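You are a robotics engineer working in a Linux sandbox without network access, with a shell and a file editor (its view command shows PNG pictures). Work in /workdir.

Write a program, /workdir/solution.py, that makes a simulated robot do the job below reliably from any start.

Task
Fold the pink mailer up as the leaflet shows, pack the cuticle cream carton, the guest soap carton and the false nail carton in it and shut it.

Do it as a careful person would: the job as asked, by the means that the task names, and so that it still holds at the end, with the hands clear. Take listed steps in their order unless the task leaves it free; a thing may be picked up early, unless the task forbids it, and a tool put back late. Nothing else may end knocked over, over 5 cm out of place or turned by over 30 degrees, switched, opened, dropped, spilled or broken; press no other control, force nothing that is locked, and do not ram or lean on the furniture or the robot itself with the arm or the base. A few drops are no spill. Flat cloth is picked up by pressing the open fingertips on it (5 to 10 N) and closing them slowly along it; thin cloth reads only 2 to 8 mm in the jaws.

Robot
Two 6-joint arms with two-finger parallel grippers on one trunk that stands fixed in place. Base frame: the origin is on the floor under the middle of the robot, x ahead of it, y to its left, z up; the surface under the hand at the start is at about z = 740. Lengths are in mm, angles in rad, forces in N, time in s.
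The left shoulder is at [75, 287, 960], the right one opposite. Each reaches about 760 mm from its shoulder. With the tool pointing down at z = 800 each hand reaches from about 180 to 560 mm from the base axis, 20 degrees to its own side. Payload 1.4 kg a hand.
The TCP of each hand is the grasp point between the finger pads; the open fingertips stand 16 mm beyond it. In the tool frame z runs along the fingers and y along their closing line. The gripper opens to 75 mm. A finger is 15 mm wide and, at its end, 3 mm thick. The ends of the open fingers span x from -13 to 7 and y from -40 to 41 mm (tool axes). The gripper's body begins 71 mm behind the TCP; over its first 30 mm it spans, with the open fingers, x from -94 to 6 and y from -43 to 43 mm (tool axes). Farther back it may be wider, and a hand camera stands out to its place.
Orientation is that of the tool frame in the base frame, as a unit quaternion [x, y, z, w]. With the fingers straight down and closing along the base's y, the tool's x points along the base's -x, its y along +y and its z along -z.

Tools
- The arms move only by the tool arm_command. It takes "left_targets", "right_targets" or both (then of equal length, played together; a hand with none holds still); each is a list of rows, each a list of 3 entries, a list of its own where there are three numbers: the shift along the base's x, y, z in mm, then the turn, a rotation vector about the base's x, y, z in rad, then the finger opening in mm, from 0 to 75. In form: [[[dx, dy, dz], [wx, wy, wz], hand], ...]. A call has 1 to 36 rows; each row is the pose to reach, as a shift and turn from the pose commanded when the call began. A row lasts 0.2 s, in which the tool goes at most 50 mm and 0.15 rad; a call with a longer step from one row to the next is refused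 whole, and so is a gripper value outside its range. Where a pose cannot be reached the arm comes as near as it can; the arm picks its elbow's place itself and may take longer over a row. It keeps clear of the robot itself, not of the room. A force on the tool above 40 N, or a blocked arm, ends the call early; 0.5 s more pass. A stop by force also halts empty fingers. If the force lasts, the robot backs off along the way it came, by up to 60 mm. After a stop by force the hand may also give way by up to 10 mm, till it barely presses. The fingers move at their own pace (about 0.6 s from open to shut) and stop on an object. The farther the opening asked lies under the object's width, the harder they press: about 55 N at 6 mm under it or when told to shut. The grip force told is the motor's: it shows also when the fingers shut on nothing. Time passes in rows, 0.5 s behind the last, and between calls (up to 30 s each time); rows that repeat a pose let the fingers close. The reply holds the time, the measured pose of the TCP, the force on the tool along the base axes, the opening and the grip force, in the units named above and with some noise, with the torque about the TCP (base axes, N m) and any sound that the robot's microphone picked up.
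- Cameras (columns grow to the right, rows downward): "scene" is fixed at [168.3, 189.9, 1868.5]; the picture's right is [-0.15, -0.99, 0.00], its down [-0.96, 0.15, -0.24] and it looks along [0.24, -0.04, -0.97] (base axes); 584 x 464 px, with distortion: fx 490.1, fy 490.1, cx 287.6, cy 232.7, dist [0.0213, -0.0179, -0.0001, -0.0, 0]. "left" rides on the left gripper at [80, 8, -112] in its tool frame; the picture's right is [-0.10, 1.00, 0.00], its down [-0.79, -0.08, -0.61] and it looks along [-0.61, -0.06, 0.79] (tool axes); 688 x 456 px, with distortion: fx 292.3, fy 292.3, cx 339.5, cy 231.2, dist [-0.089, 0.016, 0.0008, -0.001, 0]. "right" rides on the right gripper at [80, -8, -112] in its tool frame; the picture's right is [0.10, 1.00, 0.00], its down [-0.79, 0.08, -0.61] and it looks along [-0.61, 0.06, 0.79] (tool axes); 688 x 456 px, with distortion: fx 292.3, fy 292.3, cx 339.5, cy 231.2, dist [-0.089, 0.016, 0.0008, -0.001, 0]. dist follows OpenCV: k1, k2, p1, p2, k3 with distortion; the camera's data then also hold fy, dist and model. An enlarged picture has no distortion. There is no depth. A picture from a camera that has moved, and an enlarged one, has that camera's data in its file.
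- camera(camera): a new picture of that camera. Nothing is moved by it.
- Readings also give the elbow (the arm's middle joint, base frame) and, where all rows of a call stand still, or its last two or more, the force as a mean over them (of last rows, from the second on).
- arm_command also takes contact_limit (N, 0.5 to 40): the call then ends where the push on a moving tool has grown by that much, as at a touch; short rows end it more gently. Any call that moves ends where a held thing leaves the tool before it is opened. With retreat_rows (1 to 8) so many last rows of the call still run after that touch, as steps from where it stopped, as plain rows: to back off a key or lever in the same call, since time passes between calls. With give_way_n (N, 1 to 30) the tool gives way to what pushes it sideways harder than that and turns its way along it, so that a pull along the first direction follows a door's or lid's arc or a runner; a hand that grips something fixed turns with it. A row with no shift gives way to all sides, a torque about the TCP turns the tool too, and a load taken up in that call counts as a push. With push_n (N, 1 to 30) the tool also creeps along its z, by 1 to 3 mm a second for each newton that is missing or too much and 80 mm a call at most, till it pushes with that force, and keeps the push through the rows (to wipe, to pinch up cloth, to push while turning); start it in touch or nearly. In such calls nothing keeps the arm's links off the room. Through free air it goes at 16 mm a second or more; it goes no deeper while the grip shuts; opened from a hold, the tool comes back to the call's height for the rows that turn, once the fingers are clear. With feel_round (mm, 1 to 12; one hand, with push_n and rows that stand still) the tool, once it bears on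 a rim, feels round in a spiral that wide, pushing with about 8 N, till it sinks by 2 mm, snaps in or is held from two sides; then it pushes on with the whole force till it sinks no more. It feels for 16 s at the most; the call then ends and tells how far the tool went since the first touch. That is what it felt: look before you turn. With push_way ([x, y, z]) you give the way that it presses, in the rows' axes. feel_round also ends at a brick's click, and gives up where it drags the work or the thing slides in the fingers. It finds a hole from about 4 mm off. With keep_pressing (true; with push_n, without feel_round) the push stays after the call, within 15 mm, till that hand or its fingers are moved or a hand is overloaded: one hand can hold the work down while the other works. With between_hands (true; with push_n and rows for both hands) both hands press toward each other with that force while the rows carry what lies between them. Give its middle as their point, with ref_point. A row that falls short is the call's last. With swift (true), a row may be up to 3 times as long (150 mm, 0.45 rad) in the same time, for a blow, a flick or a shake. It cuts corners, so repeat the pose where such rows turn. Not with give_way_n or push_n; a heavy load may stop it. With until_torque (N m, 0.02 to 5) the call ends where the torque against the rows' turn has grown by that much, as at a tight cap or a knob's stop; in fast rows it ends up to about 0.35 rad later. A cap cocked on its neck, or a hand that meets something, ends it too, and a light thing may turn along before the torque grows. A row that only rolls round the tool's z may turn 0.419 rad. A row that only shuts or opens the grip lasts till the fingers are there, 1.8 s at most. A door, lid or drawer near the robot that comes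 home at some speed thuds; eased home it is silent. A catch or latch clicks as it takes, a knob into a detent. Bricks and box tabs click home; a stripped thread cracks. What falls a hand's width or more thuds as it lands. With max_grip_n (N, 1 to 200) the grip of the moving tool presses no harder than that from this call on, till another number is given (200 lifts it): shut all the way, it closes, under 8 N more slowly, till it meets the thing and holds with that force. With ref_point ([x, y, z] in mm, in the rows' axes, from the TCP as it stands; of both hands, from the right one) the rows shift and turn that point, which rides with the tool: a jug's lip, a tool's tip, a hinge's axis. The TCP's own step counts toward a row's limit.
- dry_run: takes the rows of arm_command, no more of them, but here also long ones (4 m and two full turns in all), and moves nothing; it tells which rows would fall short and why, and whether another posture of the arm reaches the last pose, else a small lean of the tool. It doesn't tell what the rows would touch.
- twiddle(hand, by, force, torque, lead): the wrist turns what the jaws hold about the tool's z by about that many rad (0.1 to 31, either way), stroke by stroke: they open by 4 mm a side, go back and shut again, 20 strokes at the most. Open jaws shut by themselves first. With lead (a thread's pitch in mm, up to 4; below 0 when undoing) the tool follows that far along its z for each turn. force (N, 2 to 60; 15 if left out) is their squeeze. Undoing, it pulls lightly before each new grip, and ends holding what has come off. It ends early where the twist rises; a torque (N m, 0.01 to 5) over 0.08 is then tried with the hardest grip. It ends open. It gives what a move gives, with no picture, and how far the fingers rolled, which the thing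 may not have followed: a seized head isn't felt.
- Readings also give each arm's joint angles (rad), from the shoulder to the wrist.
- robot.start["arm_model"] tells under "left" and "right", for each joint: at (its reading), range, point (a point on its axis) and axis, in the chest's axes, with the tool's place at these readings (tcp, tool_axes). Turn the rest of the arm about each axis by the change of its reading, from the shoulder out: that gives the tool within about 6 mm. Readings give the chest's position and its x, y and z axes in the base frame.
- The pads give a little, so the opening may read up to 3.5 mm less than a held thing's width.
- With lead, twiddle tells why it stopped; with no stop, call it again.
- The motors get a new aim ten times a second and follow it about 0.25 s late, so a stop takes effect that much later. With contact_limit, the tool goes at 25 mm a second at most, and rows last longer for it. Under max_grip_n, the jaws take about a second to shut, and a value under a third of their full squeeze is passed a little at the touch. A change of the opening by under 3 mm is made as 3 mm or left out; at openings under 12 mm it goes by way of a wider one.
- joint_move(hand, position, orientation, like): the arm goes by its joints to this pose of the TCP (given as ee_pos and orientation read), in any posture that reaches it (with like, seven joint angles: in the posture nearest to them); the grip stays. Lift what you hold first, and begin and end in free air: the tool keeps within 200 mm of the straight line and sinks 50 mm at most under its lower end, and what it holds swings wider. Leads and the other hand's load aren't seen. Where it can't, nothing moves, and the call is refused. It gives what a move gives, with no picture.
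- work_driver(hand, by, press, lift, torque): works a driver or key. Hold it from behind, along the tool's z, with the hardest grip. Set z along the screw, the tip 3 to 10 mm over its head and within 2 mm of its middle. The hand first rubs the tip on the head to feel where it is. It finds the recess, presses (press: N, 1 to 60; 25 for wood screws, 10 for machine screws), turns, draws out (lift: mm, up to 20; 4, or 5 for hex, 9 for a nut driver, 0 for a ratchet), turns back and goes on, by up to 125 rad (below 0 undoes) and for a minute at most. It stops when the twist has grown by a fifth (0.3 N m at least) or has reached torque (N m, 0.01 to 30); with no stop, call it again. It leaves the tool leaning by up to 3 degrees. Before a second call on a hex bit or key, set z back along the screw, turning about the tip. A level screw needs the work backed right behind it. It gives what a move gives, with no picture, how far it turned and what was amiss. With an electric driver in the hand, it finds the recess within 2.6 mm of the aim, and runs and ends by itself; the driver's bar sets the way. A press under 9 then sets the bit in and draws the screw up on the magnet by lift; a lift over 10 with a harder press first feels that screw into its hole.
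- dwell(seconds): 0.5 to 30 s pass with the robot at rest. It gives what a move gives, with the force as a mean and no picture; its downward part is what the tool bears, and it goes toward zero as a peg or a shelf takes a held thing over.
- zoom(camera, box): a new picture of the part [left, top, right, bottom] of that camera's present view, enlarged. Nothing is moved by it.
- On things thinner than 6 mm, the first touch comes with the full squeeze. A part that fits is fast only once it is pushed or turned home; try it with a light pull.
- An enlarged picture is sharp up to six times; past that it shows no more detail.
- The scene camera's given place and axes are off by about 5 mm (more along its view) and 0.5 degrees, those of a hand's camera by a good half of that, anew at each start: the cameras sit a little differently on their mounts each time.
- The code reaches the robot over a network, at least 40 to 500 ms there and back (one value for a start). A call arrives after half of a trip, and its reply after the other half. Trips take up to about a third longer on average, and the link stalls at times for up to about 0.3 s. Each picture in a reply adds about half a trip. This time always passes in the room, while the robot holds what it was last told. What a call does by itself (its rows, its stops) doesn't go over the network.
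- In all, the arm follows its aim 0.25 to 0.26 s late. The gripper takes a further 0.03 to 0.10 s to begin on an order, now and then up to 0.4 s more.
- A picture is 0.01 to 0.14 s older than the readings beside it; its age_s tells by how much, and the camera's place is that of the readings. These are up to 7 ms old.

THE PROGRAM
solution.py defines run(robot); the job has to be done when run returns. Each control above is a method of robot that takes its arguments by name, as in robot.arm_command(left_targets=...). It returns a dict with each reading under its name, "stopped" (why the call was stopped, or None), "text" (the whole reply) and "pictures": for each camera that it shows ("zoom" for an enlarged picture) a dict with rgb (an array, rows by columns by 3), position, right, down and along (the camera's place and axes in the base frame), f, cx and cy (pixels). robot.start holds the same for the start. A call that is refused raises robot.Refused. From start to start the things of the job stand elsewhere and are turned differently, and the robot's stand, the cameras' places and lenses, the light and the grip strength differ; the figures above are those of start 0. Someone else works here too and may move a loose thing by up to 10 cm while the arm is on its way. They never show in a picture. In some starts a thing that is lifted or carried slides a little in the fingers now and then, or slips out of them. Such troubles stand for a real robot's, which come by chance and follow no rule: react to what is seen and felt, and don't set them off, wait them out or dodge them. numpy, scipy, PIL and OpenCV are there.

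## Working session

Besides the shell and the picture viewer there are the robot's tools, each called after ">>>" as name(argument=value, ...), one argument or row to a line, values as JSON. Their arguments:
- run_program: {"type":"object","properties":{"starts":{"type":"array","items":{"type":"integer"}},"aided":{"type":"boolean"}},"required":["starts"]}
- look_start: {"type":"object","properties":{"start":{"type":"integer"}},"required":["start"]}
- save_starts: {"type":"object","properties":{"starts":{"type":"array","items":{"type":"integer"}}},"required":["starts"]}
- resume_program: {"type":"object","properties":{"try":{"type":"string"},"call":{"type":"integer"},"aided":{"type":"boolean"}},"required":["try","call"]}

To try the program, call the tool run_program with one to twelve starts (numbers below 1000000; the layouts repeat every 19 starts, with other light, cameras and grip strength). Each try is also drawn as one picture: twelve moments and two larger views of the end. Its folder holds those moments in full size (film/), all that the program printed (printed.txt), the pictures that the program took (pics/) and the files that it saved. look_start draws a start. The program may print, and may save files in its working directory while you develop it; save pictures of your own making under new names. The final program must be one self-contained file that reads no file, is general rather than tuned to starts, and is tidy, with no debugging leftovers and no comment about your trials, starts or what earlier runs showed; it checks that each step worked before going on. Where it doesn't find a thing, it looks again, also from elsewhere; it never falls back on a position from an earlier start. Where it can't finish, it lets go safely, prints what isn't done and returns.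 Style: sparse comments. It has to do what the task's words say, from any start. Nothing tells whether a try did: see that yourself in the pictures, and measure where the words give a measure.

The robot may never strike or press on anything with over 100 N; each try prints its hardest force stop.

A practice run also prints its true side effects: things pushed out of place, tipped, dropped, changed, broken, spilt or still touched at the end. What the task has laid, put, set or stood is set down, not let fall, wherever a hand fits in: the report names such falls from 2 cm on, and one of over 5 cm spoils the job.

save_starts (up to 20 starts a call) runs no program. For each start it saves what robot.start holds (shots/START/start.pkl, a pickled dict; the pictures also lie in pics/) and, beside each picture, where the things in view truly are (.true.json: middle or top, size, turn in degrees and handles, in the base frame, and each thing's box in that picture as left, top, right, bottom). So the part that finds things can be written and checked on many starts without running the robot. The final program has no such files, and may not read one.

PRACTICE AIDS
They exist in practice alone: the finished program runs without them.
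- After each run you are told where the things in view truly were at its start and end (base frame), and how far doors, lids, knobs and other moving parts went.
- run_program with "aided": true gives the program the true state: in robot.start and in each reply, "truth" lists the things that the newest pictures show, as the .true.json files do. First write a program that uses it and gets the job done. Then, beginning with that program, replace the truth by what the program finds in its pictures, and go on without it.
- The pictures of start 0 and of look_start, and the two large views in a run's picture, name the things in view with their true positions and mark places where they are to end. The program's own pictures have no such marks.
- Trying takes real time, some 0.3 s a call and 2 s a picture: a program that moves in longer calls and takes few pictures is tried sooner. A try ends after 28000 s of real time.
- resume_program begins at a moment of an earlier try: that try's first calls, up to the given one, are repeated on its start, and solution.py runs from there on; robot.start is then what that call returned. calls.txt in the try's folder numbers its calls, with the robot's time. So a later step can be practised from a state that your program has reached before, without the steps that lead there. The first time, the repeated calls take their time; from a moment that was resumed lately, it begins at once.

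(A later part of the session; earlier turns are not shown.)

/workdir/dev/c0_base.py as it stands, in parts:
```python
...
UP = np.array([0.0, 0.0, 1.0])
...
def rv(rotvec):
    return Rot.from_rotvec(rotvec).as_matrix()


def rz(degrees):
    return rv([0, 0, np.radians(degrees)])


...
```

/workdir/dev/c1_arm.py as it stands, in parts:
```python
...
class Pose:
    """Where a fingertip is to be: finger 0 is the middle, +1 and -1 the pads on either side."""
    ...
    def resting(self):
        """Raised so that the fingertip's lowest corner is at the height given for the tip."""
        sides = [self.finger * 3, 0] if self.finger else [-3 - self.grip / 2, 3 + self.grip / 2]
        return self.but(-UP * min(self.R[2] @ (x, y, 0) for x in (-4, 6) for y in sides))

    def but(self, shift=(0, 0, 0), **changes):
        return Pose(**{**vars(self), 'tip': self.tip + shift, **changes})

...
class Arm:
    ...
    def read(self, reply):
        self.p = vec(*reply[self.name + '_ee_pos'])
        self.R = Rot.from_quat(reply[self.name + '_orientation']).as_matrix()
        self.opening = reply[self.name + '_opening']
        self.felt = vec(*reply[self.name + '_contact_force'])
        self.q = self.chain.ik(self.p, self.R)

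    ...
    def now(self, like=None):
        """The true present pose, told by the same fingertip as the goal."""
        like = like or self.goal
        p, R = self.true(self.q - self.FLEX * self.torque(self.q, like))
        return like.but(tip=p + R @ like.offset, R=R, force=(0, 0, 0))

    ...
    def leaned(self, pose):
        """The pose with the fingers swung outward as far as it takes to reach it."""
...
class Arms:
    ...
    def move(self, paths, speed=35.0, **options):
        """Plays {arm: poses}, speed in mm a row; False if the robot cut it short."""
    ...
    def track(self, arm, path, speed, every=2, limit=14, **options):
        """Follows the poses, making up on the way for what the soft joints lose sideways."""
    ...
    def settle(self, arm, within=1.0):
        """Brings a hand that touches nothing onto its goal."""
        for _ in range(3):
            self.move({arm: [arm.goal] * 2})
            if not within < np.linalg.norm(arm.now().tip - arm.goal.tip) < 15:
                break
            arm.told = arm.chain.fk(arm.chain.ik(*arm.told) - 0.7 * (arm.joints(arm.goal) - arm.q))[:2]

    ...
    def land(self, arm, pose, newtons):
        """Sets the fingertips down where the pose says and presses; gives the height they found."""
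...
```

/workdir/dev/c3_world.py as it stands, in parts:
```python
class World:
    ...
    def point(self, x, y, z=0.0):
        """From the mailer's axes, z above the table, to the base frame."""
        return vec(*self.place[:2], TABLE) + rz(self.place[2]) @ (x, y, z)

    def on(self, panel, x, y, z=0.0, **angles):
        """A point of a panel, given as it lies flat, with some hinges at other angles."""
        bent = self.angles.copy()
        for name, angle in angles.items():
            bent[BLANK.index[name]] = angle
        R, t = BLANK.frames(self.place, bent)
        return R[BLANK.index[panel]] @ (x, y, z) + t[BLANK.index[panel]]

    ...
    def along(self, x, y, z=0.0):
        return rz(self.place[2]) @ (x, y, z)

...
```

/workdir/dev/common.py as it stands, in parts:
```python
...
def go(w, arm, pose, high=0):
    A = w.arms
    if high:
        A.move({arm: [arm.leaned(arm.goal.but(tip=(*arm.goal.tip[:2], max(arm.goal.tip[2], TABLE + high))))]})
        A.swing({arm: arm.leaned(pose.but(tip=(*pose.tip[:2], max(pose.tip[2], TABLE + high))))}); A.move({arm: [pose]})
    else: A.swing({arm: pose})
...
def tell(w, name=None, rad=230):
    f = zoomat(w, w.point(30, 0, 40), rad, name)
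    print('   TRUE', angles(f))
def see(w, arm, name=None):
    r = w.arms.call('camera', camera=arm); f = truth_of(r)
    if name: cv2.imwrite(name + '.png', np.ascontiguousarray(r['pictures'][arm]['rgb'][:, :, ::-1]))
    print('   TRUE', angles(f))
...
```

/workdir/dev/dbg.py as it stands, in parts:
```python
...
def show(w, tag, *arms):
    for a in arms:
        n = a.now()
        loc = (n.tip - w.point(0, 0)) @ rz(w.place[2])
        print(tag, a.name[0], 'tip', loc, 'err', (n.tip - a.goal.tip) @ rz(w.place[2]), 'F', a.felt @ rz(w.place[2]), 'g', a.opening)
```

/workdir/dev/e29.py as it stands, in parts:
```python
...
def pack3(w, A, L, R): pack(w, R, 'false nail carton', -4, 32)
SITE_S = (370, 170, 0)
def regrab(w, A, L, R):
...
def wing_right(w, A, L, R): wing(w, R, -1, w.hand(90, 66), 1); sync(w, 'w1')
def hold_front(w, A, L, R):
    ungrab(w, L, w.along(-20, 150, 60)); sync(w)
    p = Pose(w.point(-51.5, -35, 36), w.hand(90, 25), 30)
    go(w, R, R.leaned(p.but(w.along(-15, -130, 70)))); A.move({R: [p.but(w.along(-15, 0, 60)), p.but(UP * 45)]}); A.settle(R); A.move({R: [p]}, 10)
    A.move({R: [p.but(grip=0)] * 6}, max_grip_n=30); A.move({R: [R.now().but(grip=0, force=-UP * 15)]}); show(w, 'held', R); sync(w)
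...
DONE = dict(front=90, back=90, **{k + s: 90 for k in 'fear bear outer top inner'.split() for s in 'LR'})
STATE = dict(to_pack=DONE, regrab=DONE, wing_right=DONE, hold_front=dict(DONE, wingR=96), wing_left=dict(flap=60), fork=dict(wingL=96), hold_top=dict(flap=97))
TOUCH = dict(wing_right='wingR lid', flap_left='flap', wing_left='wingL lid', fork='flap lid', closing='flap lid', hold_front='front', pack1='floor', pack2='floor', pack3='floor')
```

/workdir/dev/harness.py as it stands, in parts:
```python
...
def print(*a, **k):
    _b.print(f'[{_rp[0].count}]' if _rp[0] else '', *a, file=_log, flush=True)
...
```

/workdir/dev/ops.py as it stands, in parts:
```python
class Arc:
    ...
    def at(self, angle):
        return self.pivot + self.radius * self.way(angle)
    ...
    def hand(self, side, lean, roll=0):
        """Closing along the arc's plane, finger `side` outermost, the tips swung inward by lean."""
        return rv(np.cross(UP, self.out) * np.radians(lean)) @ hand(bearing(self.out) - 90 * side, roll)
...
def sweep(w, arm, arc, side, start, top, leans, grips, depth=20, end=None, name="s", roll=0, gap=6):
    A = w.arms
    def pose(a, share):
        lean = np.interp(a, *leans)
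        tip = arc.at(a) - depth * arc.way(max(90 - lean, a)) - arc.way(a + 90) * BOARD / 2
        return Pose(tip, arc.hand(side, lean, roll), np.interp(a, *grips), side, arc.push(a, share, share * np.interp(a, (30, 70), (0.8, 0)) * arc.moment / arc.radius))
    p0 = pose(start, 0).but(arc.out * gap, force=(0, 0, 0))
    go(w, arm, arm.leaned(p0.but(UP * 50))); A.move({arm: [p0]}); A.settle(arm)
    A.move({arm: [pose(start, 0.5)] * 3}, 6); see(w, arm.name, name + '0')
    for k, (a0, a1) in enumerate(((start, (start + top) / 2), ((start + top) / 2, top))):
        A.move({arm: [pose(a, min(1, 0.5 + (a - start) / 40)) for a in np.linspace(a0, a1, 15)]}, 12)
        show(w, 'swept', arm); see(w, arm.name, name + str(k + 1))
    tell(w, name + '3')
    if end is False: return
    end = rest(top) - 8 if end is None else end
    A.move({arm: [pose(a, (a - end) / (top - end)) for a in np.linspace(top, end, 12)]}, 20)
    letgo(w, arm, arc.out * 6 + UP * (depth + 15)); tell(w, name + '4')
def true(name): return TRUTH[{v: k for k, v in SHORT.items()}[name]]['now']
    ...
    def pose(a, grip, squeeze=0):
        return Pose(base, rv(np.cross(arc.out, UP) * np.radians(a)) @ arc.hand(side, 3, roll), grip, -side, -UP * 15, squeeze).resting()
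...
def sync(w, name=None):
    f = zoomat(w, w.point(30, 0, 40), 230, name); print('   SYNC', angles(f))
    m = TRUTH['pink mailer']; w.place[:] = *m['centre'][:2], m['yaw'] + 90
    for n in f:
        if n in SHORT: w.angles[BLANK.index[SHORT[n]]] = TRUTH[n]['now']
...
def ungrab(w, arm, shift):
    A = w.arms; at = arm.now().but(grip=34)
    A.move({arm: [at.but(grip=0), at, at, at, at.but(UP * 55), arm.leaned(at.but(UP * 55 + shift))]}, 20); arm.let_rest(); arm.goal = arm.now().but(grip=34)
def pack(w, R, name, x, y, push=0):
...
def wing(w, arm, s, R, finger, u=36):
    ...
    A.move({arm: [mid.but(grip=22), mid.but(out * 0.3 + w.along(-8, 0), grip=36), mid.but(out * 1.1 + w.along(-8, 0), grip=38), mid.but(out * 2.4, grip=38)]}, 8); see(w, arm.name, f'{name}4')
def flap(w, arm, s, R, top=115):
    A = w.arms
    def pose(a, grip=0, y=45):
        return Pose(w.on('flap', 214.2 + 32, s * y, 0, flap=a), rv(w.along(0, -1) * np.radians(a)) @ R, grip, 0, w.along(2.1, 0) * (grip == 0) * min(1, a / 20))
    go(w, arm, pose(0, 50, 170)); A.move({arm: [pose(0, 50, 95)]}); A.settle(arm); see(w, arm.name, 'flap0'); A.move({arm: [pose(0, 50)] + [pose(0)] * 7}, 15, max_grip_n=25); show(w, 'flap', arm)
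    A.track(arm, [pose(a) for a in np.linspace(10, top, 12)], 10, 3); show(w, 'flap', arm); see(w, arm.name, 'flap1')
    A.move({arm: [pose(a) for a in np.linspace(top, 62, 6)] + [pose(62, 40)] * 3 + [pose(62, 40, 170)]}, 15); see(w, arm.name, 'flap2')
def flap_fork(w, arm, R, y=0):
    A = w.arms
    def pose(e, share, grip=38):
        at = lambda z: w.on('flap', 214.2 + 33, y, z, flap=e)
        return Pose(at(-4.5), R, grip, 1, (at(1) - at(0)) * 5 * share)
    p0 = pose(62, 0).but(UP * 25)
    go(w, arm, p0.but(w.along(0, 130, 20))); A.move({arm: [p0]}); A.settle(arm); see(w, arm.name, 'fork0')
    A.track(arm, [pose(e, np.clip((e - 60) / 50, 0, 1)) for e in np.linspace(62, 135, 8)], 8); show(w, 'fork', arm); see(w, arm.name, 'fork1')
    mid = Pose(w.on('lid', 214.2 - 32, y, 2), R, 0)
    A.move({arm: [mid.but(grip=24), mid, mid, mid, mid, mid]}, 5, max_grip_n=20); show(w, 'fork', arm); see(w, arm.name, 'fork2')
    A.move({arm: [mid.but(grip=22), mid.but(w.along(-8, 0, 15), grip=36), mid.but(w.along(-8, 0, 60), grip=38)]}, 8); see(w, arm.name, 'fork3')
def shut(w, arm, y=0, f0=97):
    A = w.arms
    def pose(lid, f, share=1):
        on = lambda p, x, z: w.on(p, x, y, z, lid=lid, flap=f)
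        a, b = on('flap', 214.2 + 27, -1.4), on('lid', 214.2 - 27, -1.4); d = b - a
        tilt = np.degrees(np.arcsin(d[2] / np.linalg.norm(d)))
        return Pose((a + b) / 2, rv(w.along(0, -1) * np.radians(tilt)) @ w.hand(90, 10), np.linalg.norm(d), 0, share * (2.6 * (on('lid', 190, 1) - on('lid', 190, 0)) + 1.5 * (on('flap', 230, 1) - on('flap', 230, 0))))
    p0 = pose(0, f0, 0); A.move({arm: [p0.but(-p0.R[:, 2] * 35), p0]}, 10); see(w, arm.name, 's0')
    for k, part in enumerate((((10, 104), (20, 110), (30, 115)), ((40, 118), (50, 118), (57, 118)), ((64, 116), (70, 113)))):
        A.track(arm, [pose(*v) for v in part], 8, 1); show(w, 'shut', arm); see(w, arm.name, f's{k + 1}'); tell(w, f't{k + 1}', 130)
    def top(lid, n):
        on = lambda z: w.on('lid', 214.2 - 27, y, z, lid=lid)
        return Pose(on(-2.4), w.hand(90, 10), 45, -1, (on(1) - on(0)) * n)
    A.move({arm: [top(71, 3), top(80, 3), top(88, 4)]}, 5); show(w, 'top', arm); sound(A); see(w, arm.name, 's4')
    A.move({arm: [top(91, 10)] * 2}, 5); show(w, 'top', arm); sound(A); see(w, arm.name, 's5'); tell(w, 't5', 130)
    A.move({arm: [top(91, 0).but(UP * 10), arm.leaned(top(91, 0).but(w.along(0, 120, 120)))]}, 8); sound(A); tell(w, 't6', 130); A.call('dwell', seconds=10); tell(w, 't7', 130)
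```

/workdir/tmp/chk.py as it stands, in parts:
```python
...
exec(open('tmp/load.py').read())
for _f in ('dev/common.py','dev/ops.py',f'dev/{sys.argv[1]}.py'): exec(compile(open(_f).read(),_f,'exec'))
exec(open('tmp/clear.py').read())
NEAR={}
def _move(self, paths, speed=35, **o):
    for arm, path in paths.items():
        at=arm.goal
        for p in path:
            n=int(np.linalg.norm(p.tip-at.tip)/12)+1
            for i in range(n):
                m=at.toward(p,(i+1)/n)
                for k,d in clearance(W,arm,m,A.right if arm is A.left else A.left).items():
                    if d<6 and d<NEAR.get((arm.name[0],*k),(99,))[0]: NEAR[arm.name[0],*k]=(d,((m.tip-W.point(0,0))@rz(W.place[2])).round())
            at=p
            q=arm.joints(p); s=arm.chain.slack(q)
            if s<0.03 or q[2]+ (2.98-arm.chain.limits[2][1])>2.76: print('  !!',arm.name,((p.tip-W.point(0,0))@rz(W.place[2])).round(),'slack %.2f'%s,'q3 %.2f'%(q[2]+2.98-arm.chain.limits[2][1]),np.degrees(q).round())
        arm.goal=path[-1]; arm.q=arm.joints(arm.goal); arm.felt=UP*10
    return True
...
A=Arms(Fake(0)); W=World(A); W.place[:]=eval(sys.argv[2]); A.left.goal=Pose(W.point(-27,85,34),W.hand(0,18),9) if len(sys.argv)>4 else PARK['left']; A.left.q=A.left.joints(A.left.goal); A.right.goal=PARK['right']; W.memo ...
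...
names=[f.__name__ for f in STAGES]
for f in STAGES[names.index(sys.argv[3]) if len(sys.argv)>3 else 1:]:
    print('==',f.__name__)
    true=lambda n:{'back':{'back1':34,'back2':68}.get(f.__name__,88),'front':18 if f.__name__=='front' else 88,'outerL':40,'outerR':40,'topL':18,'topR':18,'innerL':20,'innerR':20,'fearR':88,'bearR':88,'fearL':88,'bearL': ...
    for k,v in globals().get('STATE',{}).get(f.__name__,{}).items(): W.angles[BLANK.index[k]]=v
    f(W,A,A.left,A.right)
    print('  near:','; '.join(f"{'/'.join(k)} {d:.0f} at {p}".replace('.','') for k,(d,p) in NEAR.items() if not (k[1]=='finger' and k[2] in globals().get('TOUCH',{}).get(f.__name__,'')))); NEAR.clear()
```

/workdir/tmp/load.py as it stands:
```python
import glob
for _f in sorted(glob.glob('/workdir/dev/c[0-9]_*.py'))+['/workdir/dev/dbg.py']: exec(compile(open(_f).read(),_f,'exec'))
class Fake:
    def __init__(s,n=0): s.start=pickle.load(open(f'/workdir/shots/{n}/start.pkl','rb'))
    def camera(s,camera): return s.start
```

```bash
cd /workdir && python3 - <<'P'
s=open('tmp/chk.py').read()
s=s.replace("if s<0.03 or q[2]+ (2.98-arm.chain.limits[2][1])>2.76: print('  !!',arm.name,((p.tip-W.point(0,0))@rz(W.place[2])).round(),'slack %.2f'%s,'q3 %.2f'%(q[2]+2.98-arm.chain.limits[2][1]),np.degrees(q).round())",
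"lim=arm.chain.limits.copy(); lim[2,1]-=0.22; m=np.minimum(q-lim[:,0],lim[:,1]-q); k=(arm.name[0],speed<30)\n            if m.min()<min(0.1 if speed<30 else 0.03,BAD.get(k,(9,))[0]): BAD[k]=(m.min(),m.argmin()+1,((p.tip-W.point(0,0))@rz(W.place[2])).round())")
s=s.replace("NEAR={}","NEAR={};BAD={}")
s=s.replace("    print('  near:'","    for k,v in BAD.items(): print('  !!',k[0],'slow' if k[1] else 'fast','slack %.2f j%d at %s'%v)\n    BAD.clear()\n    if NEAR: print('  near:'")
s=s.replace("for f in STAGES[names.index(sys.argv[3]) if len(sys.argv)>3 else 1:]:","_a,_,_b=sys.argv[3].partition(':')\nfor f in STAGES[names.index(_a):names.index(_b)+1 if _b else None]:")
open('tmp/chk.py','w').write(s)
s=open('dev/ops.py').read()
s=s.replace("""    def pose(a, grip=0, y=45):
        return Pose(w.on('flap', 214.2 + 32, s * y, 0, flap=a), rv(w.along(0, -1) * np.radians(a)) @ R, grip, 0, w.along(2.1, 0) * (grip == 0) * min(1, a / 20))
    go(w, arm, pose(0, 50, 170)); A.move({arm: [pose(0, 50, 95)]}); A.settle(arm); see(w, arm.name, 'flap0');""",
"""    def pose(a, grip=0, back=0):
        turned = rv(w.along(0, -1) * np.radians(a)) @ R
        return Pose(w.on('flap', 214.2 + 32, s * 30, 0, flap=a) - turned[:, 2] * back, turned, grip, 0, w.along(2.1, 0) * (grip == 0) * min(1, a / 20))
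    go(w, arm, arm.leaned(pose(0, 50, 45).but(w.along(0, s * 130)))); A.move({arm: [pose(0, 50, 45)]}); A.settle(arm); see(w, arm.name, 'flap0');""")
s=s.replace("[pose(62, 40)] * 3 + [pose(62, 40, 170)]","[pose(62, 40)] * 3 + [pose(62, 40, 50)]")
s=s.replace("go(w, arm, p0.but(w.along(0, 130, 20))); A.move({arm: [p0]})","A.move({arm: [p0]})")
s=s.replace("@ w.hand(90, 10), np.linalg.norm(d)","@ w.hand(90, 30), np.linalg.norm(d)").replace("w.hand(90, 10), 45, -1","w.hand(90, 25), 45, -1").replace("arm.leaned(top(91, 0).but(w.along(0, 120, 120)))","arm.leaned(top(91, 0).but(w.along(0, -150, 100)))")
s=s.replace("tilt = np.degrees(np.arcsin(d[2] / np.linalg.norm(d)))","tilt = 0.6 * np.degrees(np.arcsin(d[2] / np.linalg.norm(d)))").replace("np.linalg.norm(d), 0, share","np.linalg.norm(d) * np.cos(np.radians(tilt / 1.5)), 0, share")
s=s.replace("p0 = pose(0, f0, 0); A.move({arm: [p0.but(-p0.R[:, 2] * 35), p0]}, 10)","p0 = pose(0, f0, 0); go(w, arm, arm.leaned(p0.but(w.along(0, -130, 45)))); A.move({arm: [p0.but(-p0.R[:, 2] * 35)]}); A.settle(arm); A.move({arm: [p0]}, 10)")
open('dev/ops.py','w').write(s)
s=open('dev/e29.py').read()
a=s.index('def hold_front'); b=s.index('DONE =')
s=s[:a]+'''def flap_right(w, A, L, R): flap(w, R, -1, w.hand(90, 30), 108); sync(w, 'w2')
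def fork(w, A, L, R): flap_fork(w, R, w.hand(90, 30), -20); sync(w, 'w4')
def hold_front(w, A, L, R):
    go(w, R, R.leaned(Pose(w.point(-80, -130, 200), w.hand(90, 30), 30)))
    ungrab(w, L, w.along(-20, 150, 60)); sync(w)
    p = Pose(w.point(-51.5, -10, 36), w.hand(90, 25, -4), 30)
    A.move({R: [p.but(w.along(-15, 0, 60)), p.but(UP * 42)]}); A.settle(R); A.move({R: [p]}, 10)
    A.move({R: [p.but(grip=0)] * 6}, max_grip_n=30); A.move({R: [R.now().but(grip=0, force=-UP * 15)]}); show(w, 'held', R); sync(w)
def wing_left(w, A, L, R): wing(w, L, 1, w.hand(90, -55), 1); sync(w, 'w3')
def hold_top(w, A, L, R):
    p = Pose(w.point(-5, 86, 66), w.hand(0, 12, -33), 0).resting()
    go(w, L, p.but(w.along(0, 60, 30))); A.move({L: [p.but(w.along(0, 10, 15))]}); print('land', A.land(L, p, 22))
    ungrab(w, R, w.along(-15, -130, 15)); sync(w)
def closing(w, A, L, R): shut(w, R, -10)
STAGES = prepare, peel_front, beta, back1, back2, front, ears_left, ears2, upright, raise_left, roll_left, lock2, seat_left, move_right, ear_rf, ear_rb, peel_right, raise_right, roll_right, seat_right, to_pack, pack1, pack2, pack3, regrab, wing_right, flap_right, fork, hold_front, wing_left, hold_top, closing
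'''+s[b:]
s=s.replace("SITE_S = (370, 170, 0)","SITE_S = (345, 145, -10)").replace("hold_front=dict(DONE, wingR=96), wing_left=dict(flap=60), fork=dict(wingL=96), hold_top=dict(flap=97))","flap_right=dict(wingR=96), fork=dict(flap=60), hold_front=dict(flap=97), hold_top=dict(wingL=96))").replace("flap_left='flap'","flap_right='flap'")
open('dev/e29.py','w').write(s)
P
python3 tmp/chk.py e29 '(345,145,-10)' wing_right g | cut -c1-460
```

```text
== wing_right
  near: r/rail/wingR -0 at [ 50 -45 101]; r/finger/flap 1 at [ 50 -45 101]
== flap_right
  !! r fast slack -0.41 j4 at [ 21. -30. 154.]
  !! r slow slack -0.41 j4 at [ 21. -30. 154.]
  near: r/motor/BODY -38 at [ 21 -30 154]
== fork
  near: 
== hold_front
  near: l/finger/fearL -1 at [-27  85  34]; l/finger/outerL -1 at [-27  85  34]; l/finger/topL -1 at [-27  85  34]; l/finger/innerL -1 at [-27  85  34]; l/rail/flap -1 at [-27  85  45]; l/finger/flap -1 at [-28  96  93]; r/rail/flap 0 at [-52 -10  36]
== wing_left
  !! l slow slack -0.05 j4 at [ 70. 155. 101.]
  near: l/rail/wingL -0 at [ 49  45 101]
== hold_top
land 0
  near: l/finger/outerL 0 at [-5 86 69]; l/finger/topL 0 at [-5 86 69]; l/finger/innerL 4 at [-5 86 69]; r/finger/front -1 at [-51  -7  40]; r/rail/flap -1 at [-51  -7  73]; r/finger/flap 5 at [-51  -7  73]
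== closing
  !! r fast slack -0.30 j3 at [ 51. -27. 177.]
  !! r slow slack -0.30 j3 at [ 39. -10. 150.]
  near: r/rail/flap -1 at [-21 -10  70]; r/finger/wingR -0 at [-21 -50 100]
```

```bash
cd /workdir && python3 - <<'P'
s=open('dev/ops.py').read()
a=s.index('def flap('); b=s.index('    def top(lid, n):')
s=s[:a]+'''def flap(w, arm, s, R, top=112):
    A = w.arms
    def pose(a, grip=0, back=0, lid=None):
        lid = -a * 0.36 if lid is None else lid; turned = rv(w.along(0, -1) * np.radians(a + lid)) @ R
        return Pose(w.on('flap', 214.2 + 32, s * 30, 0, flap=a, lid=lid) - turned[:, 2] * back, turned, grip, 0, w.along(4, 0, -1) * (grip == 0) * min(1, a / 40) * (a > 70 or lid == -a * 0.36))
    go(w, arm, arm.leaned(pose(0, 50, 45).but(w.along(0, s * 130)))); A.move({arm: [pose(0, 50, 45)]}); A.settle(arm); see(w, arm.name, 'flap0'); A.move({arm: [pose(0, 50)] + [pose(0)] * 7}, 15, max_grip_n=25); show(w, 'flap', arm)
    A.track(arm, [pose(a) for a in np.linspace(10, top, 12)], 10, 3); show(w, 'flap', arm); see(w, arm.name, 'flap1')
    A.move({arm: [pose(62 + k * (top - 62), lid=-18 - k * (top * 0.36 - 18)) for k in np.linspace(1, 0, 6)] + [pose(62, 40, 0, -18)] * 3 + [pose(62, 40, 50, -18)]}, 15); see(w, arm.name, 'flap2')
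def shut(w, arm, y, lid0, f0, pinch):
    A = w.arms
    def pose(lid, f, share=1, gap=0):
        on = lambda p, x, z: w.on(p, x, y, z, lid=lid, flap=f)
        R = rv(w.along(0, -1) * np.radians(np.interp(lid, (-20, 10, 70), (0, 3, -22)))) @ w.hand(90, 34)
        a = on('flap', 214.2 + 30, -1.4 - np.interp(f + lid, (90, 125), (3, 0))); n = on('lid', 190, 1) - on('lid', 190, 0)
        grip = (a - on('lid', 190, -1.4 - gap)) @ n / (R[:, 1] @ n)
        return Pose(a, R, grip, 1, share * (2.8 * n * (gap == 0) + 3 * (on('flap', 230, 1) - on('flap', 230, 0))))
    p0 = pose(lid0, f0, 0, 8); go(w, arm, arm.leaned(p0.but(w.along(0, -130, 45)))); A.move({arm: [arm.leaned(p0.but(-p0.R[:, 2] * 35))]}); A.settle(arm); A.move({arm: [p0]}, 10); see(w, arm.name, 's0')
    A.track(arm, [pose(lid0 * (1 - k), f0 + k * (112 - f0), k, 4) for k in np.linspace(0.15, 1, 6)], 8); show(w, 'fork', arm); see(w, arm.name, 'fork1')
    if pinch:
        mid = Pose(w.on('lid', 214.2 - 32, y, 2, lid=0), w.hand(90, 34), 0)
        A.move({arm: [pose(0, 135, 1, 4), mid.but(grip=24), mid, mid, mid, mid, mid]}, 5, max_grip_n=20); show(w, 'fork', arm); see(w, arm.name, 'fork2')
        A.move({arm: [mid.but(grip=22), pose(0, 125, 0.3, 1)]}, 8); see(w, arm.name, 'fork3')
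    for k, part in enumerate((((10, 115), (20, 116), (30, 117)), ((40, 118), (50, 118), (57, 118)), ((64, 116), (70, 113)))):
        A.track(arm, [pose(*v) for v in part], 8, 1); show(w, 'shut', arm); see(w, arm.name, f's{k + 1}'); tell(w, f't{k + 1}', 130)
'''+s[b:]
s=s.replace("A.move({arm: [at.but(grip=0), at, at, at, at.but(UP * 55), arm.leaned(at.but(UP * 55 + shift))]}, 20)","up = at.but(UP * 40 + w.along(-8, 0), R=rv(w.along(0, -1) * 0.2) @ at.R) if arm.name == 'left' else at.but(UP * 40)\n    A.move({arm: [at.but(grip=0), at, at, at, at.but(UP * 15), up, arm.leaned(up.but(shift))]}, 20)")
open('dev/ops.py','w').write(s)
s=open('dev/e29.py').read()
s=s.replace("def fork(w, A, L, R): flap_fork(w, R, w.hand(90, 30), -20); sync(w, 'w4')\n","").replace(" flap_right, fork,"," flap_right,").replace("w.hand(90, 30), 108)","w.hand(90, 30))").replace("w.hand(90, -55)","w.hand(90, -47)")
s=s.replace("shut(w, R, -10)","shut(w, R, -10, true('lid'), true('flap'), False)").replace("fork=dict(flap=60), hold_front=dict(flap=97)","hold_front=dict(flap=60, lid=-17)")
s=s.replace("ungrab(w, L, w.along(-20, 150, 60)); sync(w)\n    p =","ungrab(w, L, w.along(-10, 150, 10)); sync(w)\n    p =")
open('dev/e29.py','w').write(s)
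P
sed -i "s/'fearL':88,/'lid':-17,'flap':60,'fearL':88,/" tmp/chk.py tmp/site.py; python3 tmp/chk.py e29 '(345,145,-10)' wing_right g | cut -c1-460
```

```text
== wing_right
  near: r/rail/wingR -0 at [ 50 -45 101]; r/finger/flap 1 at [ 50 -45 101]
== flap_right
  near: r/finger/lid -1 at [ 81 -30 158]; r/finger/wingR 3 at [ 86 -30 151]; r/finger/HAND 5 at [ 86 -30 151]; r/rail/wingR 1 at [ 86 -30 151]
== hold_front
  near: l/finger/fearL -1 at [-27  85  34]; l/finger/outerL -1 at [-27  85  34]; l/finger/topL -1 at [-27  85  34]; l/finger/innerL -1 at [-27  85  34]
== wing_left
  !! l slow slack 0.08 j4 at [ 79. 155.  94.]
  near: l/rail/wingL 3 at [ 60  45 100]
== hold_top
land 0
  near: l/finger/outerL 0 at [-5 86 69]; l/finger/topL 0 at [-5 86 69]; l/finger/innerL 4 at [-5 86 69]; r/finger/front -1 at [-51  -7  40]
== closing
  near: r/rail/flap -1 at [-32 -10 100]; r/rail/wingR -1 at [-36 -10  89]; r/motor/flap -1 at [-25 -10  83]; r/rail/lid -1 at [-25 -10  83]; r/flare/table -1 at [-39 -10  78]; r/finger/front 5 at [-42 -10  69]
```

```bash
cd /workdir && ls dev tmp runs | tail -120
```

```text
028_start0
029_start0
030_start0
031_start0
032_start0
033_start0
034_start0
035_start0
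036_start0
037_start0
038_start0
039_start0
040_start0
041_start0
042_start0
043_start0
044_start0
045_start0
046_start0
047_start0
048_start0
049_start0
050_start0
051_start0
052_start0
053_start0
054_start0
055_start0
056_start0
057_start0
058_start0
059_start0
060_start0
061_start0
062_start0
063_start0
064_start0
065_start0
066_start0
067_start0
068_start0
069_start0
070_start0
071_start0
072_start0
073_start0
074_start0
075_start0
076_start0
077_start0
078_start0

tmp:
a.png
a0.png
a1.png
a2.png
a3.png
a4.png
b0.png
b1.png
b2.png
b3.png
b4.png
bearL050.png
bearL140.png
bearLz.png
c0.png
c1.png
c2.png
c3.png
c4.png
cal.pkl
cal.py
cal2.py
chk.py
clear.py
d0.png
d1.png
d2.png
d3.png
dry.py
dry2.py
dry3.py
dry4.py
dryS.pkl
e.png
fearL050.png
fearL140.png
fearLz.png
fr.py
geo.py
k1.py
load.py
log.txt
maps.py
p0.png
p1.png
p2.png
peel20.png
peel22.png
peel31.png
peel36.png
r1.py
r2.py
r3.py
rect.py
replies.pkl
rp.py
sc0.png
sc1.png
sc2.png
sc3.png
scan.py
scan2.py
site.py
stiff.py
t.py
t1.py
z.png
```

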